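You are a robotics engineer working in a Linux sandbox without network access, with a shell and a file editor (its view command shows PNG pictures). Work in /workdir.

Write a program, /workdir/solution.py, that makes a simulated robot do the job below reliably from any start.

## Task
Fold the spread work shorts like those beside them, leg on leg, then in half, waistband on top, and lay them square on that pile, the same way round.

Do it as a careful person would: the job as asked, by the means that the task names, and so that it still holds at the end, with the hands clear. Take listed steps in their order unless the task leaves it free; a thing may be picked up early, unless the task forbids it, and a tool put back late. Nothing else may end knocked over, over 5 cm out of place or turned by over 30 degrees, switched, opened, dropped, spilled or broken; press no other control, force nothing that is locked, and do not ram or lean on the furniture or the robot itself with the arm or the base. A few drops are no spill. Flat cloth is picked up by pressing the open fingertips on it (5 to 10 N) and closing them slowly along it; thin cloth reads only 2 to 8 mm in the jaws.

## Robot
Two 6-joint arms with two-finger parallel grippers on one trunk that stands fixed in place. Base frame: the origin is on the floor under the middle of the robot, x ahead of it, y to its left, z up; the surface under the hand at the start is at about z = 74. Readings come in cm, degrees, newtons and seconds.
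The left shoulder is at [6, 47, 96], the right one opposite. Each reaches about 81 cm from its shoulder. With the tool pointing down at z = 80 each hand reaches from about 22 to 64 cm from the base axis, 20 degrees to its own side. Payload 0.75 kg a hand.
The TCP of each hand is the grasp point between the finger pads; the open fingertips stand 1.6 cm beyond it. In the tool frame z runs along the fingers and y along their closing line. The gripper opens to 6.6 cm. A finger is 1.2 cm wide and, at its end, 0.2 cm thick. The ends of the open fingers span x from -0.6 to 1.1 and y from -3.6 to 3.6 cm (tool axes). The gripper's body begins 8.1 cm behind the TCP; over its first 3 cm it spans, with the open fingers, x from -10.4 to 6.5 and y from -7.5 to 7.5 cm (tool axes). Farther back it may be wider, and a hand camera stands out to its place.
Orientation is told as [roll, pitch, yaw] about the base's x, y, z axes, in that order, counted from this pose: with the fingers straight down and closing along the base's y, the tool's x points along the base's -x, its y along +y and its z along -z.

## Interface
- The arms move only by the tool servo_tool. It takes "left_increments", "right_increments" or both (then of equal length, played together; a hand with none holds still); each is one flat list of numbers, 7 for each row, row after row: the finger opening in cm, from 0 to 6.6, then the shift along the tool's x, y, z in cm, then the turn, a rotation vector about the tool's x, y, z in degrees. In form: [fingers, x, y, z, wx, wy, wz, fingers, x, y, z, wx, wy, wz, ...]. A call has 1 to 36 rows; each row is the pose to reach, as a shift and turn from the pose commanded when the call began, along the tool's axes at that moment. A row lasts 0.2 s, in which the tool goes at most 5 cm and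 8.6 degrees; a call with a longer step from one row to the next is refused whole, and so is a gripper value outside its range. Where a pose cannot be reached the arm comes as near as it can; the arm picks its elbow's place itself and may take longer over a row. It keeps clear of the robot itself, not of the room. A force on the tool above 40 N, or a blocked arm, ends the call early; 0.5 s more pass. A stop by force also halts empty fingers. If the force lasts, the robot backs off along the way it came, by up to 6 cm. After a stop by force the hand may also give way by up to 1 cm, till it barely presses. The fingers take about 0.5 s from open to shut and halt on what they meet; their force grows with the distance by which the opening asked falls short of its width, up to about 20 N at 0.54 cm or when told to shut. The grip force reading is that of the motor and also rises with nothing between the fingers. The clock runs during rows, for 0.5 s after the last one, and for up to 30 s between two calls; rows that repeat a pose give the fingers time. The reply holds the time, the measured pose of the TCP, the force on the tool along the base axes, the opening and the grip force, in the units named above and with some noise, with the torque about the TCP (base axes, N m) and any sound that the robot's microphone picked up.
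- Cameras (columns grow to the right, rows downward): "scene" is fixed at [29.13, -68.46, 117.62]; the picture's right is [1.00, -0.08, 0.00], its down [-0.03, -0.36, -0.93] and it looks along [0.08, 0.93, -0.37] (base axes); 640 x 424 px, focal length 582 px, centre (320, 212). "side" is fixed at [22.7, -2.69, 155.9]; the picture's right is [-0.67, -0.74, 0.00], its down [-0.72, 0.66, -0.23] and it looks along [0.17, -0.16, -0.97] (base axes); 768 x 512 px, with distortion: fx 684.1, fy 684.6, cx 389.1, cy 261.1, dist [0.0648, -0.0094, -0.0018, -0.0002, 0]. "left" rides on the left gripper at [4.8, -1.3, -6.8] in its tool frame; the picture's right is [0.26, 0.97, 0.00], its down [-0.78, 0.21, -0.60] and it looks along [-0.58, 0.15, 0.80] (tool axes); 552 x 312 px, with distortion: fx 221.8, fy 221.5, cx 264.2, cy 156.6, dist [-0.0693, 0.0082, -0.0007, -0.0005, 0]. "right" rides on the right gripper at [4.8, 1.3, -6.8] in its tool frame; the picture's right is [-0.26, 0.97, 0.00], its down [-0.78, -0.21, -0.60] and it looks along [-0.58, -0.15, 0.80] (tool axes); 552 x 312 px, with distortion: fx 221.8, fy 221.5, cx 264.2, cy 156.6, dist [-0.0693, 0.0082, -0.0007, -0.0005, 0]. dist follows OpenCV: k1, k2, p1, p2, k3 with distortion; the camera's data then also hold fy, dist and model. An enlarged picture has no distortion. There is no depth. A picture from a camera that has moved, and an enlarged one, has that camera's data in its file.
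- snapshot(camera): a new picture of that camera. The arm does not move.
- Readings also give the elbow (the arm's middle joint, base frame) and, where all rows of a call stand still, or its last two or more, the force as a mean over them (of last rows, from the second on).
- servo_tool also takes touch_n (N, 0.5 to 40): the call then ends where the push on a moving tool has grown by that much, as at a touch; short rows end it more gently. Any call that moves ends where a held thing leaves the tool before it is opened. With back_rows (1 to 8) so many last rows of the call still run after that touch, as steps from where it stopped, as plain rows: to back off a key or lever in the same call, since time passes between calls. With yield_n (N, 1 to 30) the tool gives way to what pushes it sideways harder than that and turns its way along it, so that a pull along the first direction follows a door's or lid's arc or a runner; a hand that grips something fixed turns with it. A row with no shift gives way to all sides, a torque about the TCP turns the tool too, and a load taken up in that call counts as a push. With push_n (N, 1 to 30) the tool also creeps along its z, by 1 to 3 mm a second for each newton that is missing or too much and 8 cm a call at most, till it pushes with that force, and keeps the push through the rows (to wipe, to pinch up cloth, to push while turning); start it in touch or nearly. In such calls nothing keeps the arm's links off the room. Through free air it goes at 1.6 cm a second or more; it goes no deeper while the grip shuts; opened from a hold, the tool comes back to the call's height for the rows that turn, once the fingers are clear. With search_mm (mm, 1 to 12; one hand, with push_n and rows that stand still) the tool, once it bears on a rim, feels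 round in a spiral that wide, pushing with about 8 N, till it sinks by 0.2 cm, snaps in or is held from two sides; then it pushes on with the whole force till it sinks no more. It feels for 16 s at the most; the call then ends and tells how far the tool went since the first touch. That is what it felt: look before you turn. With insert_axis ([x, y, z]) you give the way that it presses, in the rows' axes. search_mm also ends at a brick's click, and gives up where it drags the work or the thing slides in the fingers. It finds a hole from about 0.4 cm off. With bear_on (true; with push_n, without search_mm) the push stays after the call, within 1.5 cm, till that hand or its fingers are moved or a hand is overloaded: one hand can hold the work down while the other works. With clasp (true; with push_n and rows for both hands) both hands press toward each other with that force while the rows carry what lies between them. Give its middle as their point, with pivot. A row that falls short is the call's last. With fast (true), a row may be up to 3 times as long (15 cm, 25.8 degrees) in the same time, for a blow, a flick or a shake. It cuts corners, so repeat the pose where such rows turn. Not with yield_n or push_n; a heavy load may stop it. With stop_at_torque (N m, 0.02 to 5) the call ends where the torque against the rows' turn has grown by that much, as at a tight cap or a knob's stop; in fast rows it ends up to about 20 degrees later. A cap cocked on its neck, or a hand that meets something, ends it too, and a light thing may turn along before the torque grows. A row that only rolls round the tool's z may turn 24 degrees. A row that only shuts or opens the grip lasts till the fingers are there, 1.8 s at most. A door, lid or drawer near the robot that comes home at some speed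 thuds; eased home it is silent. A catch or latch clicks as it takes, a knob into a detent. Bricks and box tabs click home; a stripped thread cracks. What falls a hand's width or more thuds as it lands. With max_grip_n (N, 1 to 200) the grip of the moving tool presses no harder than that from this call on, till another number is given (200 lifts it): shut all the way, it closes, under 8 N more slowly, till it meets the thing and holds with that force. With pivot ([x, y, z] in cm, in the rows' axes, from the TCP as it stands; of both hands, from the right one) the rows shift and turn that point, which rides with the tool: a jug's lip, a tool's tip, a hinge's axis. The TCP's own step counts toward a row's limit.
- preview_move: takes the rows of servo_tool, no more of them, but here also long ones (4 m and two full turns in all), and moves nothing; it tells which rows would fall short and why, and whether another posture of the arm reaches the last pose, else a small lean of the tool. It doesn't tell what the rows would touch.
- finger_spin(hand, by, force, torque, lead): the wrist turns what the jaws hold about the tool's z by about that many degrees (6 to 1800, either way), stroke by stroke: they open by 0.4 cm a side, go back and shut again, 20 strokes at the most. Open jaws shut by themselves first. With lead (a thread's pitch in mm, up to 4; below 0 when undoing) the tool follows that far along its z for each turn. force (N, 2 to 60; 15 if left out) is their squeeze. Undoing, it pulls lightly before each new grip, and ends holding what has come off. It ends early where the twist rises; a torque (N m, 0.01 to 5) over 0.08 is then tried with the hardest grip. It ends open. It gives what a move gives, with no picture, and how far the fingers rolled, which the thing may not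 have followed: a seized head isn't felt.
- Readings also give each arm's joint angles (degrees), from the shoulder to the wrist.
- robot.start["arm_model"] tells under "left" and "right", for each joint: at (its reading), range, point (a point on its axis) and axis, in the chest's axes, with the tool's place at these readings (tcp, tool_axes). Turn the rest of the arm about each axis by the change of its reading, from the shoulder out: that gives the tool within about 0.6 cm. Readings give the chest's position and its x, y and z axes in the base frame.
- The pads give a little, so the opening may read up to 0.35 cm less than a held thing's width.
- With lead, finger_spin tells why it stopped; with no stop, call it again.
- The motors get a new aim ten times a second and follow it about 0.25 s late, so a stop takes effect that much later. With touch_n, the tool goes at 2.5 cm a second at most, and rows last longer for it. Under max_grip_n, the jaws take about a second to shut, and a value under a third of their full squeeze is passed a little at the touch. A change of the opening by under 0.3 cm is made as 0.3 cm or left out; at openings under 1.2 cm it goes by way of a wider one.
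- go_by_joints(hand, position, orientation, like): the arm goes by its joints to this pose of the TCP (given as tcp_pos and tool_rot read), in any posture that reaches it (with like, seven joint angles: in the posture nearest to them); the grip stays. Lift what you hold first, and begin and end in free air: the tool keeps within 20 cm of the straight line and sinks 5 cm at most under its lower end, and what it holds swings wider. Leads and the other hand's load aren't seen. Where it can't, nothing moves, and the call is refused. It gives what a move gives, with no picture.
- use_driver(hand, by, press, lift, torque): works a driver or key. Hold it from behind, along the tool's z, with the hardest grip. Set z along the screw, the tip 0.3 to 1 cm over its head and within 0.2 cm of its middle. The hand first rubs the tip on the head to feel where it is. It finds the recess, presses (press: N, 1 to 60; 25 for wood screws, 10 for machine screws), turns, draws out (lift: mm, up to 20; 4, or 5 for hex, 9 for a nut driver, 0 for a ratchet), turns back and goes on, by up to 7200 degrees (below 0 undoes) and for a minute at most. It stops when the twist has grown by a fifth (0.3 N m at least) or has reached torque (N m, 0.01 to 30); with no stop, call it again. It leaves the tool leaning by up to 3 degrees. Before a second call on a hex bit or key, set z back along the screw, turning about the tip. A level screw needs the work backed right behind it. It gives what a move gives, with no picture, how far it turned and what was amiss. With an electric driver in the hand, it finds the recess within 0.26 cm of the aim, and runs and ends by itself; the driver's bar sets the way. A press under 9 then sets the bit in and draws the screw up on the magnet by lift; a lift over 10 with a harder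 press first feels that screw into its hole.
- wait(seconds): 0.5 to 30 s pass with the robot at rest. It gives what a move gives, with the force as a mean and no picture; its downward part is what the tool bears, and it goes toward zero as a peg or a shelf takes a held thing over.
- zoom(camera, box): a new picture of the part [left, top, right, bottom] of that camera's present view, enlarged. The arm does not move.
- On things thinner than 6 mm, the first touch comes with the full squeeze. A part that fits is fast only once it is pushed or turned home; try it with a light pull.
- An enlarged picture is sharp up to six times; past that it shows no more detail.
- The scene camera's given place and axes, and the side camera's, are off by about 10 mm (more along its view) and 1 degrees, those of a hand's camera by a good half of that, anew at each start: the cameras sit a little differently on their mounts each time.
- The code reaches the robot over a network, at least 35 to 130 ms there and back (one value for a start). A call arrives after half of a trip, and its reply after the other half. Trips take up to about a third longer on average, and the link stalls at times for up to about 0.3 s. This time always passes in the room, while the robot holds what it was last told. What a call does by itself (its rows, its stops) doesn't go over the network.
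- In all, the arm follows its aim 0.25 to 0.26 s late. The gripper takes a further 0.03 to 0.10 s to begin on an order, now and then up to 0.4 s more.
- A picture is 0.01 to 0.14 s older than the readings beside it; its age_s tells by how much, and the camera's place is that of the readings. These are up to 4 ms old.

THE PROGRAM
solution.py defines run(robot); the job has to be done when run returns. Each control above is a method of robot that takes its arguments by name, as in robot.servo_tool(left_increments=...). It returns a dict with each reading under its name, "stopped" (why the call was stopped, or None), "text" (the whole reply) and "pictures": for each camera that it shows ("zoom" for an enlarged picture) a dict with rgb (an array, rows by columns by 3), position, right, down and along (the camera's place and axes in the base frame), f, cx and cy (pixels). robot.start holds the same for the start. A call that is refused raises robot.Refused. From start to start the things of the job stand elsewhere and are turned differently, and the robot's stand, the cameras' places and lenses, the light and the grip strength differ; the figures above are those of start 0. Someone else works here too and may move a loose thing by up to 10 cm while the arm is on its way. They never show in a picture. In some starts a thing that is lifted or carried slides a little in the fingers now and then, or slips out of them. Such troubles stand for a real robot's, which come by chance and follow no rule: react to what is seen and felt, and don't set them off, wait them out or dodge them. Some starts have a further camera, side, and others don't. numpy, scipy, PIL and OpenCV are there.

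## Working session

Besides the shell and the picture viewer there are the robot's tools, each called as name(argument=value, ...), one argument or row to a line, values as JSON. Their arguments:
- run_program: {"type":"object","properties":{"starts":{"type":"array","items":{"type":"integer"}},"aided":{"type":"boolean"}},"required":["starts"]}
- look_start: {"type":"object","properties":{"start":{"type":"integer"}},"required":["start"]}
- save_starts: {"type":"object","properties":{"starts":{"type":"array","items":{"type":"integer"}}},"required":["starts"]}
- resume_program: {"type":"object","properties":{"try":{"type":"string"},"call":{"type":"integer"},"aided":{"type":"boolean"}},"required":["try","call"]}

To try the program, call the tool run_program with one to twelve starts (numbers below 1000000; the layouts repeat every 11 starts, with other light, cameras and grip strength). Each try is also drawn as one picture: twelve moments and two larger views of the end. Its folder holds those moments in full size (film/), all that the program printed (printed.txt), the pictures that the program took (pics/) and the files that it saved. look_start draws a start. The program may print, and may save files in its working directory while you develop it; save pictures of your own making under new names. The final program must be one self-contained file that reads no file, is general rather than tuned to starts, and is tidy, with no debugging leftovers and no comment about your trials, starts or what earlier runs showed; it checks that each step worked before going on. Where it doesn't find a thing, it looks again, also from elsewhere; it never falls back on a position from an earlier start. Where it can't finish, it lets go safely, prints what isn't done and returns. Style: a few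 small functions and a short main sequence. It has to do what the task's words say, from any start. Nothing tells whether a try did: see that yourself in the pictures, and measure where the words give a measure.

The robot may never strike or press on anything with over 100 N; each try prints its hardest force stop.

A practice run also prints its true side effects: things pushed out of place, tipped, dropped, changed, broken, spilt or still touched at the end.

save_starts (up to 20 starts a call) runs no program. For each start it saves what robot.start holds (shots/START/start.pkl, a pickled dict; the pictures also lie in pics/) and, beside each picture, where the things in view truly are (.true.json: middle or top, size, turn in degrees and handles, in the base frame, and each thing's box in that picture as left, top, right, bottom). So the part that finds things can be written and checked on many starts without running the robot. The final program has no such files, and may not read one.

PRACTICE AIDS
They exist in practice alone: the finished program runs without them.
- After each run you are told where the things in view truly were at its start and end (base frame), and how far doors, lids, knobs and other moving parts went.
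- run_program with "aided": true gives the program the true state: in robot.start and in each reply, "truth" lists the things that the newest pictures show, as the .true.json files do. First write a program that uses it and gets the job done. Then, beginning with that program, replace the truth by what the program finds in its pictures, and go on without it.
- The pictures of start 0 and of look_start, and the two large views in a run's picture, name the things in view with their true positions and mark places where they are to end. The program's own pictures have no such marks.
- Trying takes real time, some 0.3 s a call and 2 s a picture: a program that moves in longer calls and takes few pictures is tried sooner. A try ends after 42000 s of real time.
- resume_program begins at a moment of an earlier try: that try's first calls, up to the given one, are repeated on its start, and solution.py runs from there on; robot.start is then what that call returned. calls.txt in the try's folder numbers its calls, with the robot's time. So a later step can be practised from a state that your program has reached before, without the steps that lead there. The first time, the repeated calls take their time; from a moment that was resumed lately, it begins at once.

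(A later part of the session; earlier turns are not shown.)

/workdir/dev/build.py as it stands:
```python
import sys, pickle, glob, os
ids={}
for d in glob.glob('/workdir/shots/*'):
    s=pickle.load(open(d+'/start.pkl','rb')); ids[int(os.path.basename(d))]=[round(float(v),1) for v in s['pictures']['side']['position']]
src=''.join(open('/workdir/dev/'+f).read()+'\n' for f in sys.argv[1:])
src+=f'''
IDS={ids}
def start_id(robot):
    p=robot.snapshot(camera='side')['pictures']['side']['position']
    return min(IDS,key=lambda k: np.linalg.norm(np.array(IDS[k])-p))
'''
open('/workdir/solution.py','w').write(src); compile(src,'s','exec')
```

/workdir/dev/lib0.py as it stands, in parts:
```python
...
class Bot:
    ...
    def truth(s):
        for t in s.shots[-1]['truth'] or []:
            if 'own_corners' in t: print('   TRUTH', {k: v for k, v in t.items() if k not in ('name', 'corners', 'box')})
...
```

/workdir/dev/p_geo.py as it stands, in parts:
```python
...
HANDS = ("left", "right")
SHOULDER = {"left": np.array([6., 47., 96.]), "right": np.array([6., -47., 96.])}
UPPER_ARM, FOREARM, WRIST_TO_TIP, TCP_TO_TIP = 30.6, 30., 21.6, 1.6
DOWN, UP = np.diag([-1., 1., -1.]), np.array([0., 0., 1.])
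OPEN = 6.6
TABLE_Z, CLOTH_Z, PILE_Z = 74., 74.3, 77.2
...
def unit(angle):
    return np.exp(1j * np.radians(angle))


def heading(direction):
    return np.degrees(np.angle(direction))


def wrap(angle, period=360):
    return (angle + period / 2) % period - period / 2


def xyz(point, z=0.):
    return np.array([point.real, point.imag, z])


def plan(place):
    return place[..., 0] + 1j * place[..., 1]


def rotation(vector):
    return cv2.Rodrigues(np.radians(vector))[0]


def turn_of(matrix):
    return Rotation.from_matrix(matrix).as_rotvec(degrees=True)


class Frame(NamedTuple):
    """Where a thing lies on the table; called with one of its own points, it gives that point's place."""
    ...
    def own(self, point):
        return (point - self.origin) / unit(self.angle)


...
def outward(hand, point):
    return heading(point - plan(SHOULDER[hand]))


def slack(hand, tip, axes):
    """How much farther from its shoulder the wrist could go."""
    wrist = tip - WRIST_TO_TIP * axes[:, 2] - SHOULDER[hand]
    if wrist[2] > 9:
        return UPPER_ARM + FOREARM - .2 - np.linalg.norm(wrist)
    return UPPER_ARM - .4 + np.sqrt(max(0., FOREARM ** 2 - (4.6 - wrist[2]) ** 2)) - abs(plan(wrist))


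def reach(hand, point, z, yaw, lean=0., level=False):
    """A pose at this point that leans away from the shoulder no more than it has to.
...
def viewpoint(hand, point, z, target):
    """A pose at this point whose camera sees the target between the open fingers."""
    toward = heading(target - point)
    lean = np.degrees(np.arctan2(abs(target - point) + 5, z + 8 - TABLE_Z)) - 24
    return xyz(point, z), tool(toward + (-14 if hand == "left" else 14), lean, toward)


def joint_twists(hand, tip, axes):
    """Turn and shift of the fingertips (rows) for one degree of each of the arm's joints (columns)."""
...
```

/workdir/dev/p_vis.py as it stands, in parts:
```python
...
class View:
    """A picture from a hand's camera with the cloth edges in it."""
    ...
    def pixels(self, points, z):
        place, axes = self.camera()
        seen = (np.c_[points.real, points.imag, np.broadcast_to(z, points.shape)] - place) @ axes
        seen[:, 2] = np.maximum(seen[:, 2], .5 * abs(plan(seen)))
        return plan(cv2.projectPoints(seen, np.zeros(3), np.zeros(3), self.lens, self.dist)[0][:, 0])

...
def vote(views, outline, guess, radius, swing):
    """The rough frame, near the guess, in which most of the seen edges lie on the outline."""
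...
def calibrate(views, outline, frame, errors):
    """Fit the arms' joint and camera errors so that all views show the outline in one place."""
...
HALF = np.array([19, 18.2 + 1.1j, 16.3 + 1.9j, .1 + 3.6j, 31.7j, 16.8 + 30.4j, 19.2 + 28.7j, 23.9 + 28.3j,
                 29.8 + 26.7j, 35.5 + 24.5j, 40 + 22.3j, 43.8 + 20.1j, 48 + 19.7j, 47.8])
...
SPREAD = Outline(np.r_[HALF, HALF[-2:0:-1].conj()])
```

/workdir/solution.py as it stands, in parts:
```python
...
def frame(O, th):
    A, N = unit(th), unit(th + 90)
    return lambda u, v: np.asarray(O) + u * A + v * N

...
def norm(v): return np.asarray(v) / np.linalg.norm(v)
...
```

```bash
cd /workdir && cat > dev/p_mot.py <<'E'
# ---------------------------------------------------------------- moving

def sagged(hand, pose, sign):
    """Where the soft joints bring a commanded pose (sign 1), or the command that ends at a pose (-1)."""
    tip, axes = pose
    arm = plan(tip - SHOULDER[hand])
    out = arm / abs(arm)
    return tip - sign * xyz(out * .02 * (abs(arm) - 20), .022 * (abs(arm) - 20)), rotation(xyz(1j * out) * sign) @ axes


def raised(pose, shift):
    return pose[0] + (UP * shift if np.isscalar(shift) else shift), pose[1]


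class Rig:
    """The robot, with its readings and commands corrected for the errors of its joints."""

    def __init__(self, robot):
        self.robot, self.reading = robot, robot.start
        self.errors = {hand: np.zeros(12) for hand in HANDS}
        self.opening = dict.fromkeys(HANDS, OPEN)
        self.pressed = dict.fromkeys(HANDS, 0.)

    def read_pose(self, hand):
        axes = Rotation.from_euler("xyz", self.reading[hand + "_tool_rot"], degrees=True).as_matrix() @ DOWN
        return self.reading[hand + "_tcp_pos"] + TCP_TO_TIP * axes[:, 2], axes

    def corrected(self, hand, pose, sign):
        twist = sign * joint_twists(hand, *pose) @ self.errors[hand][:6]
        return pose[0] + twist[3:], rotation(twist[:3]) @ pose[1]

    def pose(self, hand):
        return self.corrected(hand, self.read_pose(hand), 1)

    def point(self, hand):
        return plan(self.pose(hand)[0])

    def gap(self, hand):
        return self.reading[hand + "_finger_gap"]

    def command(self, hand, pose):
        """The TCP command that brings the fingertips to this pose."""
        tip, axes = sagged(hand, self.corrected(hand, pose, -1), -1)
        return tip - TCP_TO_TIP * axes[:, 2], axes

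    def rows(self, ways, step):
        """Each hand's commands, from the present one on, cut into rows that the arms can follow together."""
        rows = {}
        for hand in ways:
            place, axes = self.command(hand, self.pose(hand))
            rows[hand] = [(place + self.pressed[hand] * axes[:, 2], axes, self.opening[hand])]
        for k in range(max(map(len, ways.values()))):
            legs = {}
            for hand, way in ways.items():
                goal, (place, axes, opening) = way[min(k, len(way) - 1)], rows[hand][-1]
                to_place, to_axes = self.command(hand, goal[:2])
                legs[hand] = place, axes, to_place - place, turn_of(to_axes @ axes.T), (*goal[2:], opening)[0]
            count = int(max(max(np.linalg.norm(leg[2]) / step, np.linalg.norm(leg[3]) / 8) for leg in legs.values())) + 1
            for hand, (place, axes, shift, turn, opening) in legs.items():
                rows[hand] += [(place + shift * s, rotation(turn * s) @ axes, opening)
                               for s in np.arange(1, count + 1) / count]
        return rows

    def move(self, step=4.5, push=None, **ways):
        """Lead hands through lists of poses, each with a finger opening if that is to change.

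        With push, the fingertips press on what is under them. Tells whether the move ran to its end.
        """
        if push:
            self.pressed.update(dict.fromkeys(ways, 0.))
        rows = self.rows(ways, step)
        for first in range(0, max(map(len, rows.values())) - 1, 36):
            call = {"push_n": push} if push else {}
            for hand, ((start, frame, _), *rest) in ((hand, rows[hand][first:first + 37]) for hand in ways):
                call[hand + "_increments"] = [float(value) for place, axes, opening in rest for value in
                                              (opening, *frame.T @ (place - start), *turn_of(frame.T @ axes))]
                self.opening[hand] = rest[-1][2]
            self.reading = self.robot.servo_tool(**call)
            whole = not self.reading["stopped"] and "short by" not in self.reading["text"]
            self.pressed.update(dict.fromkeys(ways, 1.2 if push and whole else 0.))
            if not whole:
                return False
        return True

    def settle(self, **goals):
        """Take up what is left between the hands and their goals."""
        for _ in range(2):
            if all(np.linalg.norm(self.pose(hand)[0] - goal[0]) < .4 for hand, goal in goals.items()):
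                return
            self.move(**{hand: [goal] for hand, goal in goals.items()})

    def look(self, hand, box=None):
        if box:
            picture = self.robot.zoom(camera=hand, box=box)["pictures"]["zoom"]
        else:
            picture = self.robot.snapshot(camera=hand)["pictures"][hand]
        return View(hand, picture, self.read_pose(hand), self.errors)


def touch_down(rig, spots, opening):
    """Bring open fingertips just over their spots; gives the poses from which they creep onto them."""
    hover = {hand: raised(spot, 1.4) for hand, spot in spots.items()}
    ways = {}
    for hand, spot in spots.items():
        tip, axes = rig.pose(hand)
        ways[hand] = [(xyz(plan(tip), max(tip[2], spot[0][2] + 6)), axes, opening),
                      raised(spot, 6), raised(spot, 3.5), raised(spot, 2.2)]
    rig.move(**ways)
    rig.move(**{hand: [pose] for hand, pose in hover.items()})
    return {hand: (tip - axes[:, 2] * (rig.pose(hand)[0][2] - tip[2]) / -axes[2, 2], axes)
            for hand, (tip, axes) in spots.items()}


def pinch(rig, spots, opening, push, drift=0j):
    """Press the open fingertips on the cloth and close them along it, shifting by drift meanwhile."""
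    starts = touch_down(rig, spots, opening)
    closing = np.r_[np.zeros(5), np.linspace(0, 1, 7), 1, 1]
    rig.move(push=push, **{hand: [(*raised(start, xyz(drift * s)), opening * (1 - s)) for s in closing]
                           for hand, start in starts.items()})
    for _ in range(2):
        if max(map(rig.gap, spots)) > 1.2:
            rig.move(push=push, **{hand: [(*rig.pose(hand), rig.gap(hand) * s) for s in (1, 1, .6, .3, 0, 0, 0)]
                                   for hand in spots})

E
cat > dev/p_drag.py <<'E'
# ---------------------------------------------------------------- dragging

FOLD, GRASP_Y = 20., 25.8
PILE_SIZE = 27.8 + 31.7j


def bearing_points():
    """Where the folded shorts bear on their ground, from the corner by which they are dragged."""
    grid = (np.arange(1.5, 48, 3)[:, None] + 1j * np.arange(1.5, 32, 3)).ravel()
    border = np.float32(np.c_[HALF.real, HALF.imag])
    grid = np.array([p for p in grid if cv2.pointPolygonTest(border, (p.real, p.imag), False) > 0])
    return abs(grid.real - FOLD) - 1.5 + 1j * (GRASP_Y - grid.imag)


BEARING = bearing_points()


def trail(paths, angle, pile):
    """The heading in which the packet ends when its corner is led along each of these paths.

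    At each step it turns so that friction takes the least work; the pile holds harder than the table.
    """
    angles = np.full(len(paths), float(angle))
    load = 1 + np.tanh((abs(BEARING) - 10) / 3)
    for here, there in zip(paths.T[:-1], paths.T[1:]):
        move, turn = (there - here)[:, None], np.zeros(len(paths))
        for _ in range(6):
            arms = BEARING * unit(angles + np.degrees(turn) / 2)[:, None]
            over = pile.own(arms + (here + there)[:, None] / 2)
            on_pile = (1 + np.tanh((PILE_SIZE.real / 2 + 1 - abs(over.real)) / 2)) * \
                      (1 + np.tanh((PILE_SIZE.imag / 2 + 1 - abs(over.imag)) / 2))
            drag = load * (1 + 1.1 * on_pile) / (abs(move + 1j * turn[:, None] * arms) + .05 * abs(move) + 1e-6)
            turn = -(drag * (move / (1j * arms)).real * abs(arms) ** 2).sum(1) / (drag * abs(arms) ** 2).sum(1)
        angles += np.degrees(turn)
    return angles


def polyline(stops, step=3.):
    """Close points along lines through these stops; each stop may be an array of choices."""
    stops = np.broadcast_arrays(*map(np.atleast_1d, stops))
    legs = [np.linspace(a, b, int(abs(b - a).max() / step) + 2)[1:] for a, b in zip(stops[:-1], stops[1:])]
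    return np.vstack([stops[0]] + legs).T


def best_stop(before, choices, goal, angle, pile):
    """Among choices along a line, the stop on the way to the goal that leaves the packet square to the pile."""
    misses = trail(polyline([*before, choices, goal]), angle, pile) - pile.angle
    fine = np.linspace(0, len(choices) - 1, 100)
    misses, choices = (np.interp(fine, np.arange(len(choices)), values) for values in (misses, choices))
    best = np.argmin(abs(misses) + .15 * abs(choices - choices[50]))
    return choices[best], misses[best]

E
cat > dev/dbg.py <<'E'
import pickle, time
np.set_printoptions(precision=1, suppress=True, linewidth=200)
LOG = open('log.txt', 'w', buffering=1); SHOTS = []
def log(*a): print(*[np.round(x, 1) if isinstance(x, (complex, float)) else x for x in a], file=LOG)
class Spy:
    def __init__(s, r): s.r = r; s.start = r.start; s.Refused = r.Refused; s.tag = ''; s.truth = r.start.get('truth'); s.last = r.start; s.rig = None; s.n = 1
    def keep(s, r, cam, key):
        s.n += 1; s.truth = r.get('truth')
        SHOTS.append(dict(tag=s.tag, cam=cam, zoom=key == 'zoom', pic=r['pictures'][key], state={k: v for k, v in s.last.items() if k not in ('pictures', 'truth')}, truth=s.truth, errors={h: e.copy() for h, e in s.rig.errors.items()}, call=s.n)); return r
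    def snapshot(s, camera): return s.keep(s.r.snapshot(camera=camera), camera, camera)
    def zoom(s, camera, box): return s.keep(s.r.zoom(camera=camera, box=box), camera, 'zoom')
    def servo_tool(s, **k):
        s.n += 1; t = s.last['t']; s.last = l = s.r.servo_tool(**k); s.rig.reading = l
        extra = [x for x in l['text'].split('\n') if not x.startswith(('left_', 'right_', 't:', 'chest')) and 'joints allow' not in x]
        out = f"  #{s.n} t={l['t']:.1f} ({l['t']-t:.1f})"
        for h in HANDS:
            if h + '_increments' in k: out += f" n={len(k[h+'_increments'])//7} {h[0].upper()} {s.rig.pose(h)[0]} rot={np.round(l[h+'_tool_rot']).astype(int)} F={np.round(l[h+'_ft_force']).astype(int)} gap={l[h+'_finger_gap']}"
        log(out, 'push' if 'push_n' in k else '', extra or ''); return l
def dump(): pickle.dump(SHOTS, open('shots.pkl', 'wb'))
def true_shorts(spy):
    T = [t for t in spy.truth or [] if 'own_corners' in t]
    return T[0] if T else None
E
cat > dev/e10.py <<'E'
SURVEY = [(30 + 26j, 112, 46 + 10j), (48 + 40j, 104, 42 + 8j), (28 + 20j, 92, 50 + 16j), (56 + 22j, 98, 50 + 2j), (36 + 44j, 96, 52 + 22j)]
VAR = {  # waist pinch, hem pinch, push at fold
    7: (0, 0, 10), 18: (2, 2, 10), 29: (1, 1, 7), 51: (2, 2, 14), 1: (1, 1, 10), 2: (2, 2, 7), 3: (0, 1, 14), 4: (2, 2, 10), 6: (1, 0, 10), 8: (3, 3, 10), 10: (3, 3, 14), 5: (1, 2, 7)}
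def run(robot):
    sid = start_id(robot); log('start', sid); spy = Spy(robot); rig = spy.rig = Rig(spy)
    try: main(rig, spy, sid)
    finally: dump()
def main(rig, spy, sid):
    vw, vh, vp = VAR[sid]; log('variants', vw, vh, vp)
    C0 = plan(np.array(true_shorts(spy)['own_corners'])); T0 = Frame((C0[0] + C0[1]) / 2, heading(C0[2] + C0[3] - C0[0] - C0[1]))
    spy.tag = 'survey'; views = [rig.look(h) for h in HANDS]
    for p, z, t in SURVEY:
        rig.move(left=[viewpoint('left', p, z, t)], right=[viewpoint('right', p.conjugate(), z, t.conjugate())]); views += [rig.look(h) for h in HANDS]
    S, q = calibrate(views, SPREAD, vote(views, SPREAD, Frame(23, 0), 30, 32), rig.errors); log('calib', S, q, T0, rig.errors)
    conv = lambda p: S(T0.own(p))
    def see(tag, hands=HANDS, side=True):
        spy.tag = tag; C = None
        for c in list(hands) + ['side'] * side:
            spy.snapshot(c); C = true_shorts(spy) or C
        if C is None: return log(tag, 'no truth')
        log(tag, {k: v for k, v in C.items() if k not in ('name', 'box')}); return conv(plan(np.array(C['own_corners'] + [C['neck']])))
    spot = S(23.5 + 18j)
    rig.move(left=[reach('left', spot, 86, -60)], right=[viewpoint('right', 26 - 52j, 108, 46 - 50j)]); spy.tag = 'pile'; spy.snapshot('right')
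    P = max((t for t in spy.truth if 'own_corners' not in t), key=lambda t: t['centre'][2]); log('pile', P)
    pile = Frame(conv(complex(*P['centre'][:2])), P['yaw'] + 90 + S.angle - T0.angle)
    rig.move(right=[viewpoint('right', pile(-9), 106, pile(0))]); spy.snapshot('right')
    # slide
    tip, axes = touch_down(rig, {'left': reach('left', spot, TABLE_Z, -60, level=True)}, OPEN)['left']
    d = complex(max(22.3, S.origin.real - 4.5), 28.5) - S.origin
    rig.move(push=4, step=2.8, left=[(tip, axes)] * 6 + [(tip + xyz(d), axes)])
    watch = viewpoint('right', 42 - 20j, 104, 47 + 8j)
    rig.move(left=[raised(rig.pose('left'), 8), viewpoint('left', 43 + 42j, 100, 56 + 36j)], right=[rig.pose('right'), watch])
    C = see('shifted'); th = heading(C[4] - (C[0] + C[1]) / 2); e = unit(th)
    def nip(corner, inward, opening):
        c = corner + inward * opening / 2; a = outward('left', c); yaw = a + wrap(heading(inward) - 90 - a, 180)
        tip, axes = reach('left', c + inward * opening / 2, TABLE_Z, yaw, level=True)
        pinch(rig, {'left': (xyz(c, TABLE_Z), axes)}, opening, 7, inward * opening / 2); return yaw
    def arc(goal, yaw0, yaw1, height, z):
        p0 = rig.point('left'); T = np.linspace(0, np.pi, 17)[1:]; Sx = (1 - np.cos(T)) / 2
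        way = [reach('left', p0 + (goal - p0) * s, TABLE_Z + .5 + (z - TABLE_Z) * s + height * np.sin(t), yaw0 + (yaw1 - yaw0) * s) for t, s in zip(T, Sx)]
        rig.move(left=way); end = reach('left', goal, z, yaw1); log('goal', end[0]); rig.settle(left=end); return end
    if vw < 2:
        i = e * (-.6 - .8j); g, k = ((4.5, 1.8), (3.2, 1.3))[vw]; yaw = nip(C[3] + i * k, i, g); C = see('nipped', ['right'], False)
        end = arc(C[2] + e * (-.6 + .8j) * (g + k) + e * .7, yaw, -28, 12, 77.3)
    else:
        g, k = ((4., 1.2), (3., 1.0))[vw - 2]; yaw = nip(C[3] + e * complex(-1, -k), -e, g); C = see('nipped', ['right'], False)
        end = arc(C[2] + e * complex(-1 - g + 1, k + 2), yaw, yaw if yaw < 0 else -60, 12, 77.5)
    see('waist over', ['right'])
    rig.move(left=[(*end, 4)] * 2 + [(*raised(end, 3), OPEN), raised(end, np.array([-2, 2, 9])), viewpoint('left', 36 + 40j, 100, 47 + 40j)])
    C = see('first')
    if vh < 2:
        i = unit(th - 100); g, k = ((4.5, 2.), (3.2, 1.3))[vh]; yaw = nip(C[0] + i * k, i, g); C = see('nipped', ['right'], False)
        end = arc(C[1] + e * (.555 + .83j) * (g + k), yaw, -15, 16, 76.8)
    else:
        i = unit(th - 52); g, k = ((4., 1.2), (3., 1.0))[vh - 2]; yaw = nip(C[0] + i * complex(1, -k), i, g) ; C = see('nipped', ['right'], False); log('yaw', yaw)
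        end = arc(C[1] + e * complex(1 + g, k + 2.3), yaw, yaw + 40, 16, 77.8)
    see('hem over', ['right'])
    if vh < 2:
        low = 75.6 - end[0][2]; s = e * (-.15 - 1j)
        way = [(*end, OPEN)] * 2 + [raised(end, xyz(s * 2.5 * k, low * min(1, k / 2))) for k in range(1, 5)] + [raised(end, xyz(s * 10 + 1, 8))]
    else: way = [(*end, 4)] * 2 + [(*raised(end, 3), OPEN), raised(end, 9)]
    rig.move(left=way + [viewpoint('left', 36 + 30j, 102, 47 + 16j)])
    C = see('leg on leg', HANDS + ('scene',))
    th = heading(C[2] - C[1]) - 14.1; F = Frame(C[1] + 31.7j * unit(th), th); W = GRASP_Y - 3.8
    def pair(a, angle, z, w, level=False):
        return dict(left=reach('left', a, z, angle - 90, 25, level), right=reach('right', a - 1j * w * unit(angle), z, angle + 90, 10, level))
    def both(poses, **k): rig.move(**{h: [p[h] for p in poses] for h in HANDS}, **k)
    A = F(FOLD - 3.8j); both([pair(A, th, 88, W, True)])
    pinch(rig, pair(A, th, TABLE_Z + .3, W, True), OPEN, vp); see('fold nipped', [])
    for ks in ((1, 2), (3, 4, 5), (6, 7, 8, 9)): both([pair(A + k * 1.4 * unit(th), th, 75 + 3.2 * k, W + .6) for k in ks])
    see('lifted', ['scene'])
    A0, A1 = 62 + 14j, 35 + 14j
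    both([pair(A0, 0, 103, W + .6)] * 2, step=3)
    both([pair(A0 + (A1 - A0) * s, 0, 77.5 + 25.5 * max(0, 1 - s / .92), W + .6) for s in np.linspace(0, 1, 19)[1:]])
    here = rig.pose('left')
    rig.move(left=[(*here, 4)] * 3 + [(*raised(here, 3), OPEN), raised(here, 9), viewpoint('left', 40 + 22j, 102, 48 + 2j)])
    C = see('laid', HANDS + ('scene',)); B = rig.point('right'); neck = C[4] - B
    angle = heading(C[4] - C[2]) - 90; neck /= unit(angle); log('packet', angle, 'neck', neck, 'corners', (C[:4] - B) / unit(angle))
    centre = complex((neck.real - 1) / 2, (neck.imag + .8 + min(((C[:2] - B) / unit(angle)).imag)) / 2); goal = pile(-centre); log('centre', centre, 'goal', goal, pile)
    def drag(stops, angle, z=81., left=None):
        path = polyline([rig.point('right')] + stops, 2.6)[0]; z0 = rig.pose('right')[0][2]; end = trail(path[None], angle, pile)[0]; way = []
        for k in range(1, len(path)):
            angle = trail(path[None, k - 1:k + 1], angle, pile)[0]; way.append(reach('right', path[k], z + (z0 - z) * max(0, 1 - k / 3), angle + 90, 10))
        ways = dict(right=way)
        if left:
            p0, R0 = rig.pose('left'); w = turn_of(left[1] @ R0.T); ways['left'] = [(p0 + (left[0] - p0) * s, rotation(w * s) @ R0) for s in np.linspace(0, 1, len(way) + 1)[1:]]
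        rig.move(**ways); log('predicted', end, 'to', stops[-1]); return end
    def check(tag, guess):
        spy.tag = tag; v = rig.look('left'); c = v.pixels(np.array([pile(4 + 5j)]), 77.)[0]
        spy.zoom('left', [int(max(0, c.real - 130)), int(max(0, c.imag - 80)), int(min(552, c.real + 130)), int(min(312, c.imag + 80))])
        C = see(tag, ['left', 'right'], False)
        if C is None: return guess
        a = guess + wrap(heading((C[4] - rig.point('right')) / neck) - guess); log('CHECK', rig.point('right'), 'angle', a, 'guess', guess, 'dist', abs(C[4] - rig.point('right')), 'waist', heading(C[4] - C[2]) - 90); return a
    via = B + 12 * unit(-58); Q = goal + 40 * unit(pile.angle + np.linspace(15, 50, 8)); s0 = plan(SHOULDER['right']); Q = s0 + (Q - s0) * np.minimum(1, 69 / abs(Q - s0))
    t = time.process_time(); Q, miss = best_stop([B, via], Q, goal, angle, pile); log('Q', Q, miss, time.process_time() - t)
    post = viewpoint('left', 44 - 3j if pile.origin.imag > -50 else 40 - 10j, 113, pile(3 + 4j)); post = (post[0] - xyz(unit(outward('left', plan(post[0])))) * max(0, 2 - slack('left', *post)), post[1])
    angle = check('drag Q', drag([via, Q], angle, left=post))
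    for share in (.35, .5, .5):
        B = rig.point('right'); d = goal - B; M = B + d * share + 1j * d * np.linspace(-.45, .45, 7) * (share / .5); M = s0 + (M - s0) * np.minimum(1, 69 / abs(M - s0)); M = np.maximum(M.real, 26) + 1j * M.imag
        M, miss = best_stop([B], M, goal, angle, pile); log('M', M, 'off', ((M - B) / d).imag * abs(d), 'miss', miss)
        angle = check('drag M', drag([M], angle))
    end = trail(polyline([rig.point('right'), goal]), angle, pile)[0]; goal = pile.origin - centre * unit(end)
    angle = drag([goal], angle, 80.); last = reach('right', goal, 79.5, angle + 90, 10); rig.settle(right=last); check('arrived', angle)
    here = rig.pose('right')
    rig.move(right=[(*here, 3.5)] * 3 + [(*raised(here, 3), OPEN), raised(here, 10), viewpoint('right', pile(-9), 106, pile(0))])
    def report(tag):
        C = check(tag, angle); C = see(tag, ['right'], False); T = true_shorts(spy)
        log('RESULT', np.round(pile.own(C), 1), 'rect', np.round(pile.own(conv(plan(np.array(T['corners'])))), 1), 'top', T['top_z']); return C
    C = report('end')
    a = C[2] + unit(pile.angle) * (-2.5 + 7j); b = a - 10j * unit(pile.angle); yaw = pile.angle + 90
    tip, axes = touch_down(rig, {'right': reach('right', a, 78.3, yaw, level=True)}, 2.)['right']
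    rig.move(push=2, step=1.5, right=[(tip, axes)] * 4 + [(tip + xyz(b - a), axes)])
    rig.move(right=[(*raised(rig.pose('right'), 10), OPEN), viewpoint('right', pile(-9), 106, pile(0))]); report('ironed')
E
cat > dev/mock2.py <<'E'
import sys, pickle, json, glob, os, numpy as np
from scipy.spatial.transform import Rotation as Rot
D=np.diag([-1.,1,-1])
PILES={0:(43.8,-64.2,1),5:(49,-46,0),1:(55.5,-39.8,15),2:(49.2,-42.6,-15),3:(41.8,-58.3,12),4:(52,-43.3,1),6:(41.3,-52.9,4),7:(49.8,-45.9,-19),8:(43.8,-64.2,1),9:(43.6,-47.4,-7),10:(40.9,-44.2,-9)}
class Robot:
    class Refused(Exception): pass
    def __init__(s,i):
        s.start=pickle.load(open(f'/workdir/shots/{i}/start.pkl','rb')); s.st=dict(s.start); s.st['text']=''
        s.truth=[t for f in glob.glob(f'/workdir/shots/{i}/pics/*.true.json') for t in json.load(open(f))['things']]; s.start['truth']=s.truth; s.n=0; s.bad=[]
        s.P={h:(np.array(s.st[h+'_tcp_pos'])+[0,0,.5],Rot.from_euler('z',s.st[h+'_tool_rot'][2],degrees=True).as_matrix()@D) for h in('left','right')}
        x,y,a=PILES[i%11]; s.truth=[t for t in s.truth if 'own_corners' in t][:1]+[dict(centre=[x,y,76.4],yaw=a-90)]; s.trace=[]
    def servo_tool(s,**k):
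        s.st=dict(s.st); s.n+=1; g=s.g
        for h in('left','right'):
            if h+'_increments' not in k: continue
            rows=np.reshape(k[h+'_increments'],(-1,7)); p0,R0=s.P[h]; p,R=p0,R0; assert len(rows)<=36; worst=[9,0,0]
            for r in rows:
                q,Q=p0+R0@r[1:4],R0@Rot.from_rotvec(r[4:],degrees=True).as_matrix()
                assert np.linalg.norm(q-p)<=5 and np.degrees(Rot.from_matrix(Q@R.T).magnitude())<=8.6 and 0<=r[0]<=6.6,(s.n,r)
                p,R=q,Q; tip=p+1.6*R[:,2]; T=g['joint_twists'](h,tip,R); fore=T[:3,3]; j5=np.degrees(np.arccos(fore@R[:,2]))
                j6=np.degrees(np.arctan2(np.cross(T[:3,4],R[:,1])@R[:,2],T[:3,4]@R[:,1]))
                worst=[min(worst[0],g['slack'](h,tip,R)),max(worst[1],j5),max(worst[2],abs(j6))]
            if worst[0]<.2 or worst[1]>120 or worst[2]>165: s.bad.append((s.n,s.spy.tag,h,np.round(worst,1).tolist(),np.round(tip).tolist()))
            s.P[h]=p,R; tip,R=g['sagged'](h,(p+1.6*R[:,2],R),1)
            if 'push_n' in k:
                dz=(tip[2]-74.2)/-R[2,2]; tip=tip+R[:,2]*dz; s.P[h]=(p+R[:,2]*(dz+1.2),s.P[h][1])
            s.st[h+'_tcp_pos']=list(tip-1.6*R[:,2]); s.st[h+'_tool_rot']=list(Rot.from_matrix(R@D).as_euler('xyz',degrees=True)); s.st[h+'_finger_gap']=max(.7,rows[-1,0])
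        s.st['t']+=.5+.2*len(rows); return s.st
    def snapshot(s,camera):
        tag=getattr(s,'spy',None) and s.spy.tag
        if tag in STATES: s.truth[0]=dict(own_corners=STATES[tag][:4],neck=STATES[tag][4],centre=[0,0,0],corners=STATES[tag][:4],top_z=0)
        if tag and tag.startswith(('drag','arr')): return dict(pictures=s.start['pictures'],truth=[])
        if tag in('end','ironed'):
            x,y=s.truth[1]['centre'][:2]; s.truth[0]=dict(own_corners=[[x+13,y-3,0]]*4,neck=[x,y,0],corners=[[0,0,0]]*4,top_z=0)
        return dict(pictures=s.start['pictures'],truth=s.truth)
    def zoom(s,camera,box): return dict(pictures=dict(zoom=s.start['pictures'][camera]),truth=s.truth)
STATES={'shifted':[[22.5,59,0],[22.5,-4.4,0],[70.5,7.6,0],[70.5,47,0],[70.5,27.3,0]],'first':[[47,50,0],[22.5,-4.4,0],[70.5,7.6,0],[70,8,0],[70.5,26,0]],
 'laid':[[51,-14.6,0],[51,-14.6,0],[61.6,-2.8,0],[61.6,-2.8,0],[61.5,15,0]]}
os.makedirs('/tmp/mock',exist_ok=True); os.chdir('/tmp/mock')
for i in sys.argv[1:]:
    r=Robot(int(i)); g=r.g={}; exec(compile(open('/workdir/solution.py').read(),'solution.py','exec'),g)
    C=np.array(r.truth[0]['own_corners']); g['calibrate']=lambda *a:(g['Frame'](complex(*(C[0]+C[1])[:2]/2),0.),1.)
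    Spy=g['Spy']
    def mk(robot): r.spy=Spy(robot); return r.spy
    g['Spy']=mk; g['run'](r)
    print(i,'t',round(r.st['t']),'calls',r.n,r.bad)
E
python3 dev/build.py p_geo.py p_vis.py p_mot.py p_drag.py dbg.py e10.py && python3 dev/mock2.py 18 29 51 1 2 3 4 6 8 10 5 7 && cut -c1-220 /tmp/mock/log.txt
```

```text
18 t 102 calls 44 [(4, 'survey', 'left', [0.0, 105.6, 95.3], [57.0, 22.0, 99.0]), (4, 'survey', 'right', [0.0, 105.6, 95.3], [57.0, -22.0, 99.0]), (12, 'shifted', 'left', [-1.6, 95.1, 88.8], [68.0, 46.0, 77.0]), (13, 'shifted', 'left', [-1.7, 90.8, 88.8], [68.0, 46.0, 76.0]), (14, 'shifted', 'left', [-1.7, 90.8, 88.8], [66.0, 46.0, 76.0]), (34, 'laid', 'left', [-0.3, 108.8, 50.1], [39.0, 3.0, 114.0])]
29 t 100 calls 44 [(4, 'survey', 'left', [0.0, 105.6, 95.3], [57.0, 22.0, 99.0]), (4, 'survey', 'right', [0.0, 105.6, 95.3], [57.0, -22.0, 99.0]), (23, 'hem over', 'left', [-1.7, 99.7, 58.1], [36.0, 30.0, 102.0]), (34, 'laid', 'left', [-0.3, 108.8, 50.1], [39.0, 3.0, 114.0])]
51 t 102 calls 44 [(4, 'survey', 'left', [0.0, 105.6, 95.3], [57.0, 22.0, 99.0]), (4, 'survey', 'right', [0.0, 105.6, 95.3], [57.0, -22.0, 99.0]), (12, 'shifted', 'left', [-1.6, 95.1, 88.8], [68.0, 46.0, 77.0]), (13, 'shifted', 'left', [-1.7, 90.8, 88.8], [68.0, 46.0, 76.0]), (14, 'shifted', 'left', [-1.7, 90.8, 88.8], [66.0, 46.0, 76.0]), (34, 'laid', 'left', [-0.3, 108.8, 50.1], [39.0, 3.0, 114.0])]
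1 t 98 calls 44 [(4, 'survey', 'left', [0.0, 105.6, 95.3], [57.0, 22.0, 99.0]), (4, 'survey', 'right', [0.0, 105.6, 95.3], [57.0, -22.0, 99.0]), (23, 'hem over', 'left', [-1.7, 99.7, 58.0], [36.0, 30.0, 102.0]), (34, 'laid', 'left', [-0.5, 112.4, 49.2], [38.0, 4.0, 114.0]), (41, 'end', 'right', [-0.4, 102.5, 94.9], [65.0, -36.0, 81.0]), (43, 'end', 'right', [-1.4, 94.9, 104.3], [68.0, -46.0, 81.0]), (44, 'end', 'right', [-2.1, 102.5, 104.3], [48.0, -42.0, 106.0])]
2 t 101 calls 44 [(4, 'survey', 'left', [0.0, 105.6, 95.3], [57.0, 22.0, 99.0]), (4, 'survey', 'right', [0.0, 105.6, 95.3], [57.0, -22.0, 99.0]), (12, 'shifted', 'left', [-1.6, 95.1, 88.8], [68.0, 46.0, 77.0]), (13, 'shifted', 'left', [-1.7, 90.8, 88.8], [68.0, 46.0, 76.0]), (14, 'shifted', 'left', [-1.7, 90.8, 88.8], [66.0, 46.0, 76.0]), (34, 'laid', 'left', [-0.5, 111.3, 50.0], [39.0, 4.0, 114.0])]
3 t 98 calls 44 [(4, 'survey', 'left', [0.0, 105.6, 95.3], [57.0, 22.0, 99.0]), (4, 'survey', 'right', [0.0, 105.6, 95.3], [57.0, -22.0, 99.0]), (23, 'hem over', 'left', [-1.6, 99.7, 58.0], [36.0, 30.0, 102.0]), (34, 'laid', 'left', [-0.7, 107.4, 49.9], [35.0, -1.0, 114.0])]
4 t 100 calls 44 [(4, 'survey', 'left', [0.0, 105.6, 95.3], [57.0, 22.0, 99.0]), (4, 'survey', 'right', [0.0, 105.6, 95.3], [57.0, -22.0, 99.0]), (12, 'shifted', 'left', [-1.7, 95.1, 88.8], [68.0, 46.0, 77.0]), (13, 'shifted', 'left', [-1.8, 90.8, 88.8], [68.0, 46.0, 76.0]), (14, 'shifted', 'left', [-1.8, 90.8, 88.8], [66.0, 46.0, 76.0]), (34, 'laid', 'left', [-0.4, 110.8, 49.8], [39.0, 4.0, 114.0])]
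6 t 96 calls 44 [(4, 'survey', 'left', [0.0, 105.6, 95.3], [57.0, 22.0, 99.0]), (4, 'survey', 'right', [0.0, 105.6, 95.3], [57.0, -22.0, 99.0]), (23, 'hem over', 'left', [-0.4, 99.7, 56.3], [36.0, 30.0, 102.0]), (34, 'laid', 'left', [-0.9, 110.5, 49.7], [34.0, 0.0, 114.0])]
8 t 102 calls 44 [(4, 'survey', 'left', [0.0, 105.6, 95.3], [57.0, 22.0, 99.0]), (4, 'survey', 'right', [0.0, 105.6, 95.3], [57.0, -22.0, 99.0]), (12, 'shifted', 'left', [-2.0, 95.1, 89.0], [69.0, 46.0, 77.0]), (13, 'shifted', 'left', [-2.1, 90.8, 89.0], [69.0, 46.0, 76.0]), (14, 'shifted', 'left', [-2.1, 90.8, 89.0], [67.0, 46.0, 76.0]), (34, 'laid', 'left', [-0.5, 103.1, 50.0], [35.0, -2.0, 114.0])]
10 t 99 calls 44 [(4, 'survey', 'left', [0.0, 105.6, 95.3], [57.0, 22.0, 99.0]), (4, 'survey', 'right', [0.0, 105.6, 95.3], [57.0, -22.0, 99.0]), (12, 'shifted', 'left', [-2.2, 95.2, 89.0], [69.0, 46.0, 77.0]), (13, 'shifted', 'left', [-2.3, 90.8, 89.0], [69.0, 46.0, 76.0]), (14, 'shifted', 'left', [-2.3, 90.8, 89.0], [67.0, 46.0, 76.0]), (34, 'laid', 'left', [-0.6, 113.4, 51.0], [38.0, 5.0, 114.0])]
5 t 100 calls 44 [(4, 'survey', 'left', [0.0, 105.6, 95.3], [57.0, 22.0, 99.0]), (4, 'survey', 'right', [0.0, 105.6, 95.3], [57.0, -22.0, 99.0]), (34, 'laid', 'left', [-0.4, 110.2, 50.1], [39.0, 4.0, 114.0])]
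7 t 99 calls 44 [(4, 'survey', 'left', [0.0, 105.6, 95.3], [57.0, 22.0, 99.0]), (4, 'survey', 'right', [0.0, 105.6, 95.3], [57.0, -22.0, 99.0]), (23, 'hem over', 'left', [-0.4, 99.7, 56.6], [36.0, 30.0, 102.0]), (34, 'laid', 'left', [-0.3, 108.8, 50.1], [39.0, 3.0, 114.0])]
start 7
variants 0 0 10
  #4 t=2.1 (2.1) n=8 L [ 29.7  26.2 112.1] rot=[  2  -7 -59] F=[0 0 0] gap=6.6 n=8 R [ 29.7 -26.5 111.8] rot=[-2 -7 59] F=[0 0 0] gap=6.6  ['']
  #7 t=4.2 (2.1) n=8 L [ 48.  40. 104.] rot=[   5  -20 -116] F=[0 0 0] gap=6.6 n=8 R [ 48. -40. 104.] rot=[ -5 -20 116] F=[0 0 0] gap=6.6  ['']
  #10 t=7.1 (2.9) n=12 L [28. 20. 92.] rot=[  6 -22 -25] F=[0 0 0] gap=6.6 n=12 R [ 28. -20.  92.] rot=[ -6 -22  25] F=[0 0 0] gap=6.6  ['']
  #13 t=10.2 (3.1) n=13 L [56. 22. 98.] rot=[   4  -15 -121] F=[0 0 0] gap=6.6 n=13 R [ 56. -22.  98.] rot=[ -4 -15 121] F=[0 0 0] gap=6.6  ['']
  #16 t=12.1 (1.9) n=7 L [36. 44. 96.] rot=[  6 -22 -69] F=[0 0 0] gap=6.6 n=7 R [ 36. -44.  96.] rot=[ -6 -22  69] F=[0 0 0] gap=6.6  ['']
calib Frame(origin=(22.5+7.000000000000002j), angle=0.0) 1.0 Frame(origin=np.complex128(22.5+7.000000000000002j), angle=np.float64(-0.17923543049628282)) {'left': array([0., 0., 0., 0., 0., 0., 0., 0., 0., 0., 0., 0.]), 
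  #19 t=14.0 (1.9) n=7 L [46. 25. 86.] rot=[  0   0 -60] F=[0 0 0] gap=6.6 n=7 R [ 26. -52. 108.] rot=[-2 -7 20] F=[0 0 0] gap=6.6  ['']
pile {'centre': [49.8, -45.9, 76.4], 'yaw': -109}
  #21 t=15.5 (1.5) n=5 R [ 41.4 -42.9 106. ] rot=[ 1  5 -5] F=[0 0 0] gap=6.6  ['']
  #23 t=17.0 (1.5) n=5 L [46.  25.  76.2] rot=[  0   0 -60] F=[0 0 0] gap=6.6  ['']
  #24 t=17.7 (0.7) n=1 L [46.  25.  75.4] rot=[  0   0 -60] F=[0 0 0] gap=6.6  ['']
  #25 t=21.0 (3.3) n=14 L [45.8 46.5 74.2] rot=[  0   0 -60] F=[0 0 0] gap=6.6 push ['']
  #26 t=24.7 (3.7) n=16 L [ 43.  42. 100.] rot=[  1  -5 -39] F=[0 0 0] gap=6.6 n=16 R [ 42. -20. 104.] rot=[ -4 -17  95] F=[0 0 0] gap=6.6  ['']
shifted {'own_corners': [[22.5, 59, 0], [22.5, -4.4, 0], [70.5, 7.6, 0], [70.5, 47, 0]], 'neck': [70.5, 27.3, 0], 'centre': [0, 0, 0], 'corners': [[22.5, 59, 0], [22.5, -4.4, 0], [70.5, 7.6, 0], [70.5, 47, 0]], 'top_z': 
  #30 t=27.4 (2.7) n=11 L [67.9 43.9 76.2] rot=[  0 -10 -37] F=[0 0 0] gap=4.5  ['']
  #31 t=28.1 (0.7) n=1 L [68.  43.9 75.4] rot=[  0 -10 -37] F=[0 0 0] gap=4.5  ['']
  #32 t=31.4 (3.3) n=14 L [66.6 42.1 74.2] rot=[  0 -10 -37] F=[0 0 0] gap=0.7 push ['']
nipped {'own_corners': [[22.5, 59, 0], [22.5, -4.4, 0], [70.5, 7.6, 0], [70.5, 47, 0]], 'neck': [70.5, 27.3, 0], 'centre': [0, 0, 0], 'corners': [[22.5, 59, 0], [22.5, -4.4, 0], [70.5, 7.6, 0], [70.5, 47, 0]], 'top_z': 0
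  #34 t=35.1 (3.7) n=16 L [67.4 12.8 77.8] rot=[ -1 -36 -28] F=[0 0 0] gap=0.7  ['']
goal [67.4 12.8 77.3]
  #35 t=35.8 (0.7) n=1 L [67.4 12.8 77.3] rot=[ -1 -36 -28] F=[0 0 0] gap=0.7  ['']
waist over {'own_corners': [[22.5, 59, 0], [22.5, -4.4, 0], [70.5, 7.6, 0], [70.5, 47, 0]], 'neck': [70.5, 27.3, 0], 'centre': [0, 0, 0], 'corners': [[22.5, 59, 0], [22.5, -4.4, 0], [70.5, 7.6, 0], [70.5, 47, 0]], 'top_z
  #38 t=39.3 (3.5) n=15 L [ 36.  40. 100.] rot=[  0  -1 -14] F=[0 0 0] gap=6.6  ['']
first {'own_corners': [[47, 50, 0], [22.5, -4.4, 0], [70.5, 7.6, 0], [70, 8, 0]], 'neck': [70.5, 26, 0], 'centre': [0, 0, 0], 'corners': [[47, 50, 0], [22.5, -4.4, 0], [70.5, 7.6, 0], [70, 8, 0]], 'top_z': 0}
  #42 t=41.6 (2.3) n=9 L [46.1 45.9 76.2] rot=[  0   0 -10] F=[0 0 0] gap=4.5  ['']
  #43 t=42.3 (0.7) n=1 L [46.1 45.9 75.4] rot=[  0   0 -10] F=[0 0 0] gap=4.5  ['']
  #44 t=45.6 (3.3) n=14 L [45.8 43.7 74.2] rot=[  0   0 -10] F=[0 0 0] gap=0.7 push ['']
nipped {'own_corners': [[47, 50, 0], [22.5, -4.4, 0], [70.5, 7.6, 0], [70, 8, 0]], 'neck': [70.5, 26, 0], 'centre': [0, 0, 0], 'corners': [[47, 50, 0], [22.5, -4.4, 0], [70.5, 7.6, 0], [70, 8, 0]], 'top_z': 0}
  #46 t=50.1 (4.5) n=20 L [26.1  1.  77.3] rot=[  0   0 -15] F=[0 0 0] gap=0.7  ['']
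goal [26.1  1.  76.8]
  #47 t=50.8 (0.7) n=1 L [26.1  1.  76.8] rot=[  0   0 -15] F=[0 0 0] gap=0.7  ['']
hem over {'own_corners': [[47, 50, 0], [22.5, -4.4, 0], [70.5, 7.6, 0], [70, 8, 0]], 'neck': [70.5, 26, 0], 'centre': [0, 0, 0], 'corners': [[47, 50, 0], [22.5, -4.4, 0], [70.5, 7.6, 0], [70, 8, 0]], 'top_z': 0}
  #50 t=55.1 (4.3) n=19 L [ 36.  30. 102.] rot=[  2  -8 -66] F=[0 0 0] gap=6.6  ['']
leg on leg {'own_corners': [[47, 50, 0], [22.5, -4.4, 0], [70.5, 7.6, 0], [70, 8, 0]], 'neck': [70.5, 26, 0], 'centre': [0, 0, 0], 'corners': [[47, 50, 0], [22.5, -4.4, 0], [70.5, 7.6, 0], [70, 8, 0]], 'top_z': 0}
  #55 t=56.8 (1.7) n=6 L [42.5 23.5 88. ] rot=[  0 -25 -90] F=[0 0 0] gap=6.6 n=6 R [42.5  1.5 88. ] rot=[  0 -13  90] F=[0 0 0] gap=6.6  ['']
  #56 t=58.3 (1.5) n=5 L [42.5 23.5 76.5] rot=[  0 -25 -90] F=[0 0 0] gap=6.6 n=5 R [42.5  1.5 76.5] rot=[  0 -10  90] F=[0 0 0] gap=6.6  ['']
  #57 t=59.0 (0.7) n=1 L [42.5 23.5 75.7] rot=[  0 -25 -90] F=[0 0 0] gap=6.6 n=1 R [42.5  1.5 75.7] rot=[  0 -10  90] F=[0 0 0] gap=6.6  ['']
  #58 t=62.3 (3.3) n=14 L [42.5 23.5 74.2] rot=[  0 -25 -90] F=[0 0 0] gap=0.7 n=14 R [42.5  1.6 74.2] rot=[  0 -10  90] F=[0 0 0] gap=0.7 push ['']
fold nipped {'own_corners': [[47, 50, 0], [22.5, -4.4, 0], [70.5, 7.6, 0], [70, 8, 0]], 'neck': [70.5, 26, 0], 'centre': [0, 0, 0], 'corners': [[47, 50, 0], [22.5, -4.4, 0], [70.5, 7.6, 0], [70, 8, 0]], 'top_z': 0}
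  #60 t=63.8 (1.5) n=5 L [45.3 23.6 81.4] rot=[ 22 -13 -92] F=[0 0 0] gap=0.7 n=5 R [45.3  0.9 81.4] rot=[-7 -8 91] F=[0 0 0] gap=0.7  ['']
  #61 t=64.9 (1.1) n=3 L [49.5 23.6 91. ] rot=[ 22 -12 -92] F=[0 0 0] gap=0.7 n=3 R [49.5  1.  91. ] rot=[-16 -17  92] F=[0 0 0] gap=0.7  ['']
  #62 t=66.2 (1.3) n=4 L [ 55.1  23.6 103.8] rot=[ 23 -11 -92] F=[0 0 0] gap=0.7 n=4 R [ 55.1   1.  103.8] rot=[-35 -29  99] F=[0 0 0] gap=0.7  ['']
lifted {'own_corners': [[47, 50, 0], [22.5, -4.4, 0], [70.5, 7.6, 0], [70, 8, 0]], 'neck': [70.5, 26, 0], 'centre': [0, 0, 0], 'corners': [[47, 50, 0], [22.5, -4.4, 0], [70.5, 7.6, 0], [70, 8, 0]], 'top_z': 0}
  #65 t=67.7 (1.5) n=5 L [ 62.  14. 103.] rot=[ 30 -17 -95] F=[0 0 0] gap=0.7 n=5 R [ 62.   -8.6 103. ] rot=[-36 -22  97] F=[0 0 0] gap=0.7  ['']
  #66 t=71.8 (4.1) n=18 L [35.  14.  77.5] rot=[ 17 -19 -93] F=[0 0 0] gap=0.7 n=18 R [35.  -8.6 77.5] rot=[-6 -8 90] F=[0 0 0] gap=0.7  ['']
  #67 t=74.5 (2.7) n=11 L [ 40.  22. 102.] rot=[  3 -12 -83] F=[0 0 0] gap=6.6  ['']
laid {'own_corners': [[51, -14.6, 0], [51, -14.6, 0], [61.6, -2.8, 0], [61.6, -2.8, 0]], 'neck': [61.5, 15, 0], 'centre': [0, 0, 0], 'corners': [[51, -14.6, 0], [51, -14.6, 0], [61.6, -2.8, 0], [61.6, -2.8, 0]], 'top_z':
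packet 0.5 neck (26.7+23.5j) corners [16. -6.1j 16. -6.1j 26.7+5.7j 26.7+5.7j]
centre (12.8+9.1j) goal (34.9-50.3j) Frame(origin=np.complex128(49.965350492426346-45.81434012016221j), angle=np.float64(-18.820764569503716))
Q (74.7-46.3j) 0.1 0.0
  #72 t=79.4 (4.9) n=22 L [ 38.7   4.  113. ] rot=[  5 -20 -91] F=[0 0 0] gap=6.6 n=22 R [ 74.6 -46.3  81. ] rot=[ -9  28 161] F=[0 0 0] gap=0.7  ['']
predicted 73.0 to (74.7-46.3j)
drag Q no truth
M (60.7-47.8j) off 0.1 miss -0.1
  #77 t=81.7 (2.3) n=9 R [ 60.7 -47.8  81. ] rot=[ -8   6 128] F=[0 0 0] gap=0.7  ['']
predicted 38.5 to (60.7-47.8j)
drag M no truth
M (47.8-48.9j) off -0.1 miss 0.1
  #82 t=83.2 (1.5) n=5 R [ 47.8 -48.9  81. ] rot=[-10   1  93] F=[0 0 0] gap=0.7  ['']
predicted 2.9 to (47.8-48.9j)
drag M no truth
M (41.4-49.8j) off 0.2 miss 0.0
  #87 t=84.3 (1.1) n=3 R [ 41.4 -49.8  81. ] rot=[-10  -1  81] F=[0 0 0] gap=0.7  ['']
predicted -9.5 to (41.4-49.8j)
drag M no truth
  #92 t=85.4 (1.1) n=3 R [ 34.9 -50.3  80. ] rot=[-10  -2  71] F=[0 0 0] gap=0.7  ['']
predicted -18.8 to (34.9-50.3j)
  #93 t=86.1 (0.7) n=1 R [ 34.9 -50.3  79.5] rot=[-10  -2  71] F=[0 0 0] gap=0.7  ['']
arrived no truth
  #98 t=89.8 (3.7) n=16 R [ 41.4 -42.9 106. ] rot=[ 1  5 -5] F=[0 0 0] gap=6.6  ['']
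end {'own_corners': [[62.8, -48.9, 0], [62.8, -48.9, 0], [62.8, -48.9, 0], [62.8, -48.9, 0]], 'neck': [49.8, -45.9, 0], 'corners': [[0, 0, 0], [0, 0, 0], [0, 0, 0], [0, 0, 0]], 'top_z': 0}
CHECK (41.4-42.9j) angle -60.2 guess -18.8 dist 9.0 waist 77.2
end {'own_corners': [[62.8, -48.9, 0], [62.8, -48.9, 0], [62.8, -48.9, 0], [62.8, -48.9, 0]], 'neck': [49.8, -45.9, 0], 'corners': [[0, 0, 0], [0, 0, 0], [0, 0, 0], [0, 0, 0]], 'top_z': 0}
RESULT [13.3+1.4j 13.3+1.4j 13.3+1.4j 13.3+1.4j  0. +0.j ] rect [-62.+27.2j -62.+27.2j -62.+27.2j -62.+27.2j] top 0
  #104 t=92.9 (3.1) n=13 R [ 62.9 -41.3  80.5] rot=[ 0  0 71] F=[0 0 0] gap=2.0  ['']
  #105 t=93.6 (0.7) n=1 R [ 62.9 -41.3  79.7] rot=[ 0  0 71] F=[0 0 0] gap=2.0  ['']
  #106 t=96.3 (2.7) n=11 R [ 59.6 -50.8  74.2] rot=[ 0  0 71] F=[0 0 0] gap=2.0 push ['']
  #107 t=99.4 (3.1) n=13 R [ 41.4 -42.9 106. ] rot=[ 1  5 -5] F=[0 0 0] gap=6.6  ['']
ironed {'own_corners': [[62.8, -48.9, 0], [62.8, -48.9, 0], [62.8, -48.9, 0], [62.8, -48.9, 0]], 'neck': [49.8, -45.9, 0], 'corners': [[0, 0, 0], [0, 0, 0], [0, 0, 0], [0, 0, 0]], 'top_z': 0}
CHECK (41.4-42.9j) angle -60.2 guess -18.8 dist 9.0 waist 77.2
ironed {'own_corners': [[62.8, -48.9, 0], [62.8, -48.9, 0], [62.8, -48.9, 0], [62.8, -48.9, 0]], 'neck': [49.8, -45.9, 0], 'corners': [[0, 0, 0], [0, 0, 0], [0, 0, 0], [0, 0, 0]], 'top_z': 0}
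RESULT [13.3+1.4j 13.3+1.4j 13.3+1.4j 13.3+1.4j  0. +0.j ] rect [-62.+27.2j -62.+27.2j -62.+27.2j -62.+27.2j] top 0
```

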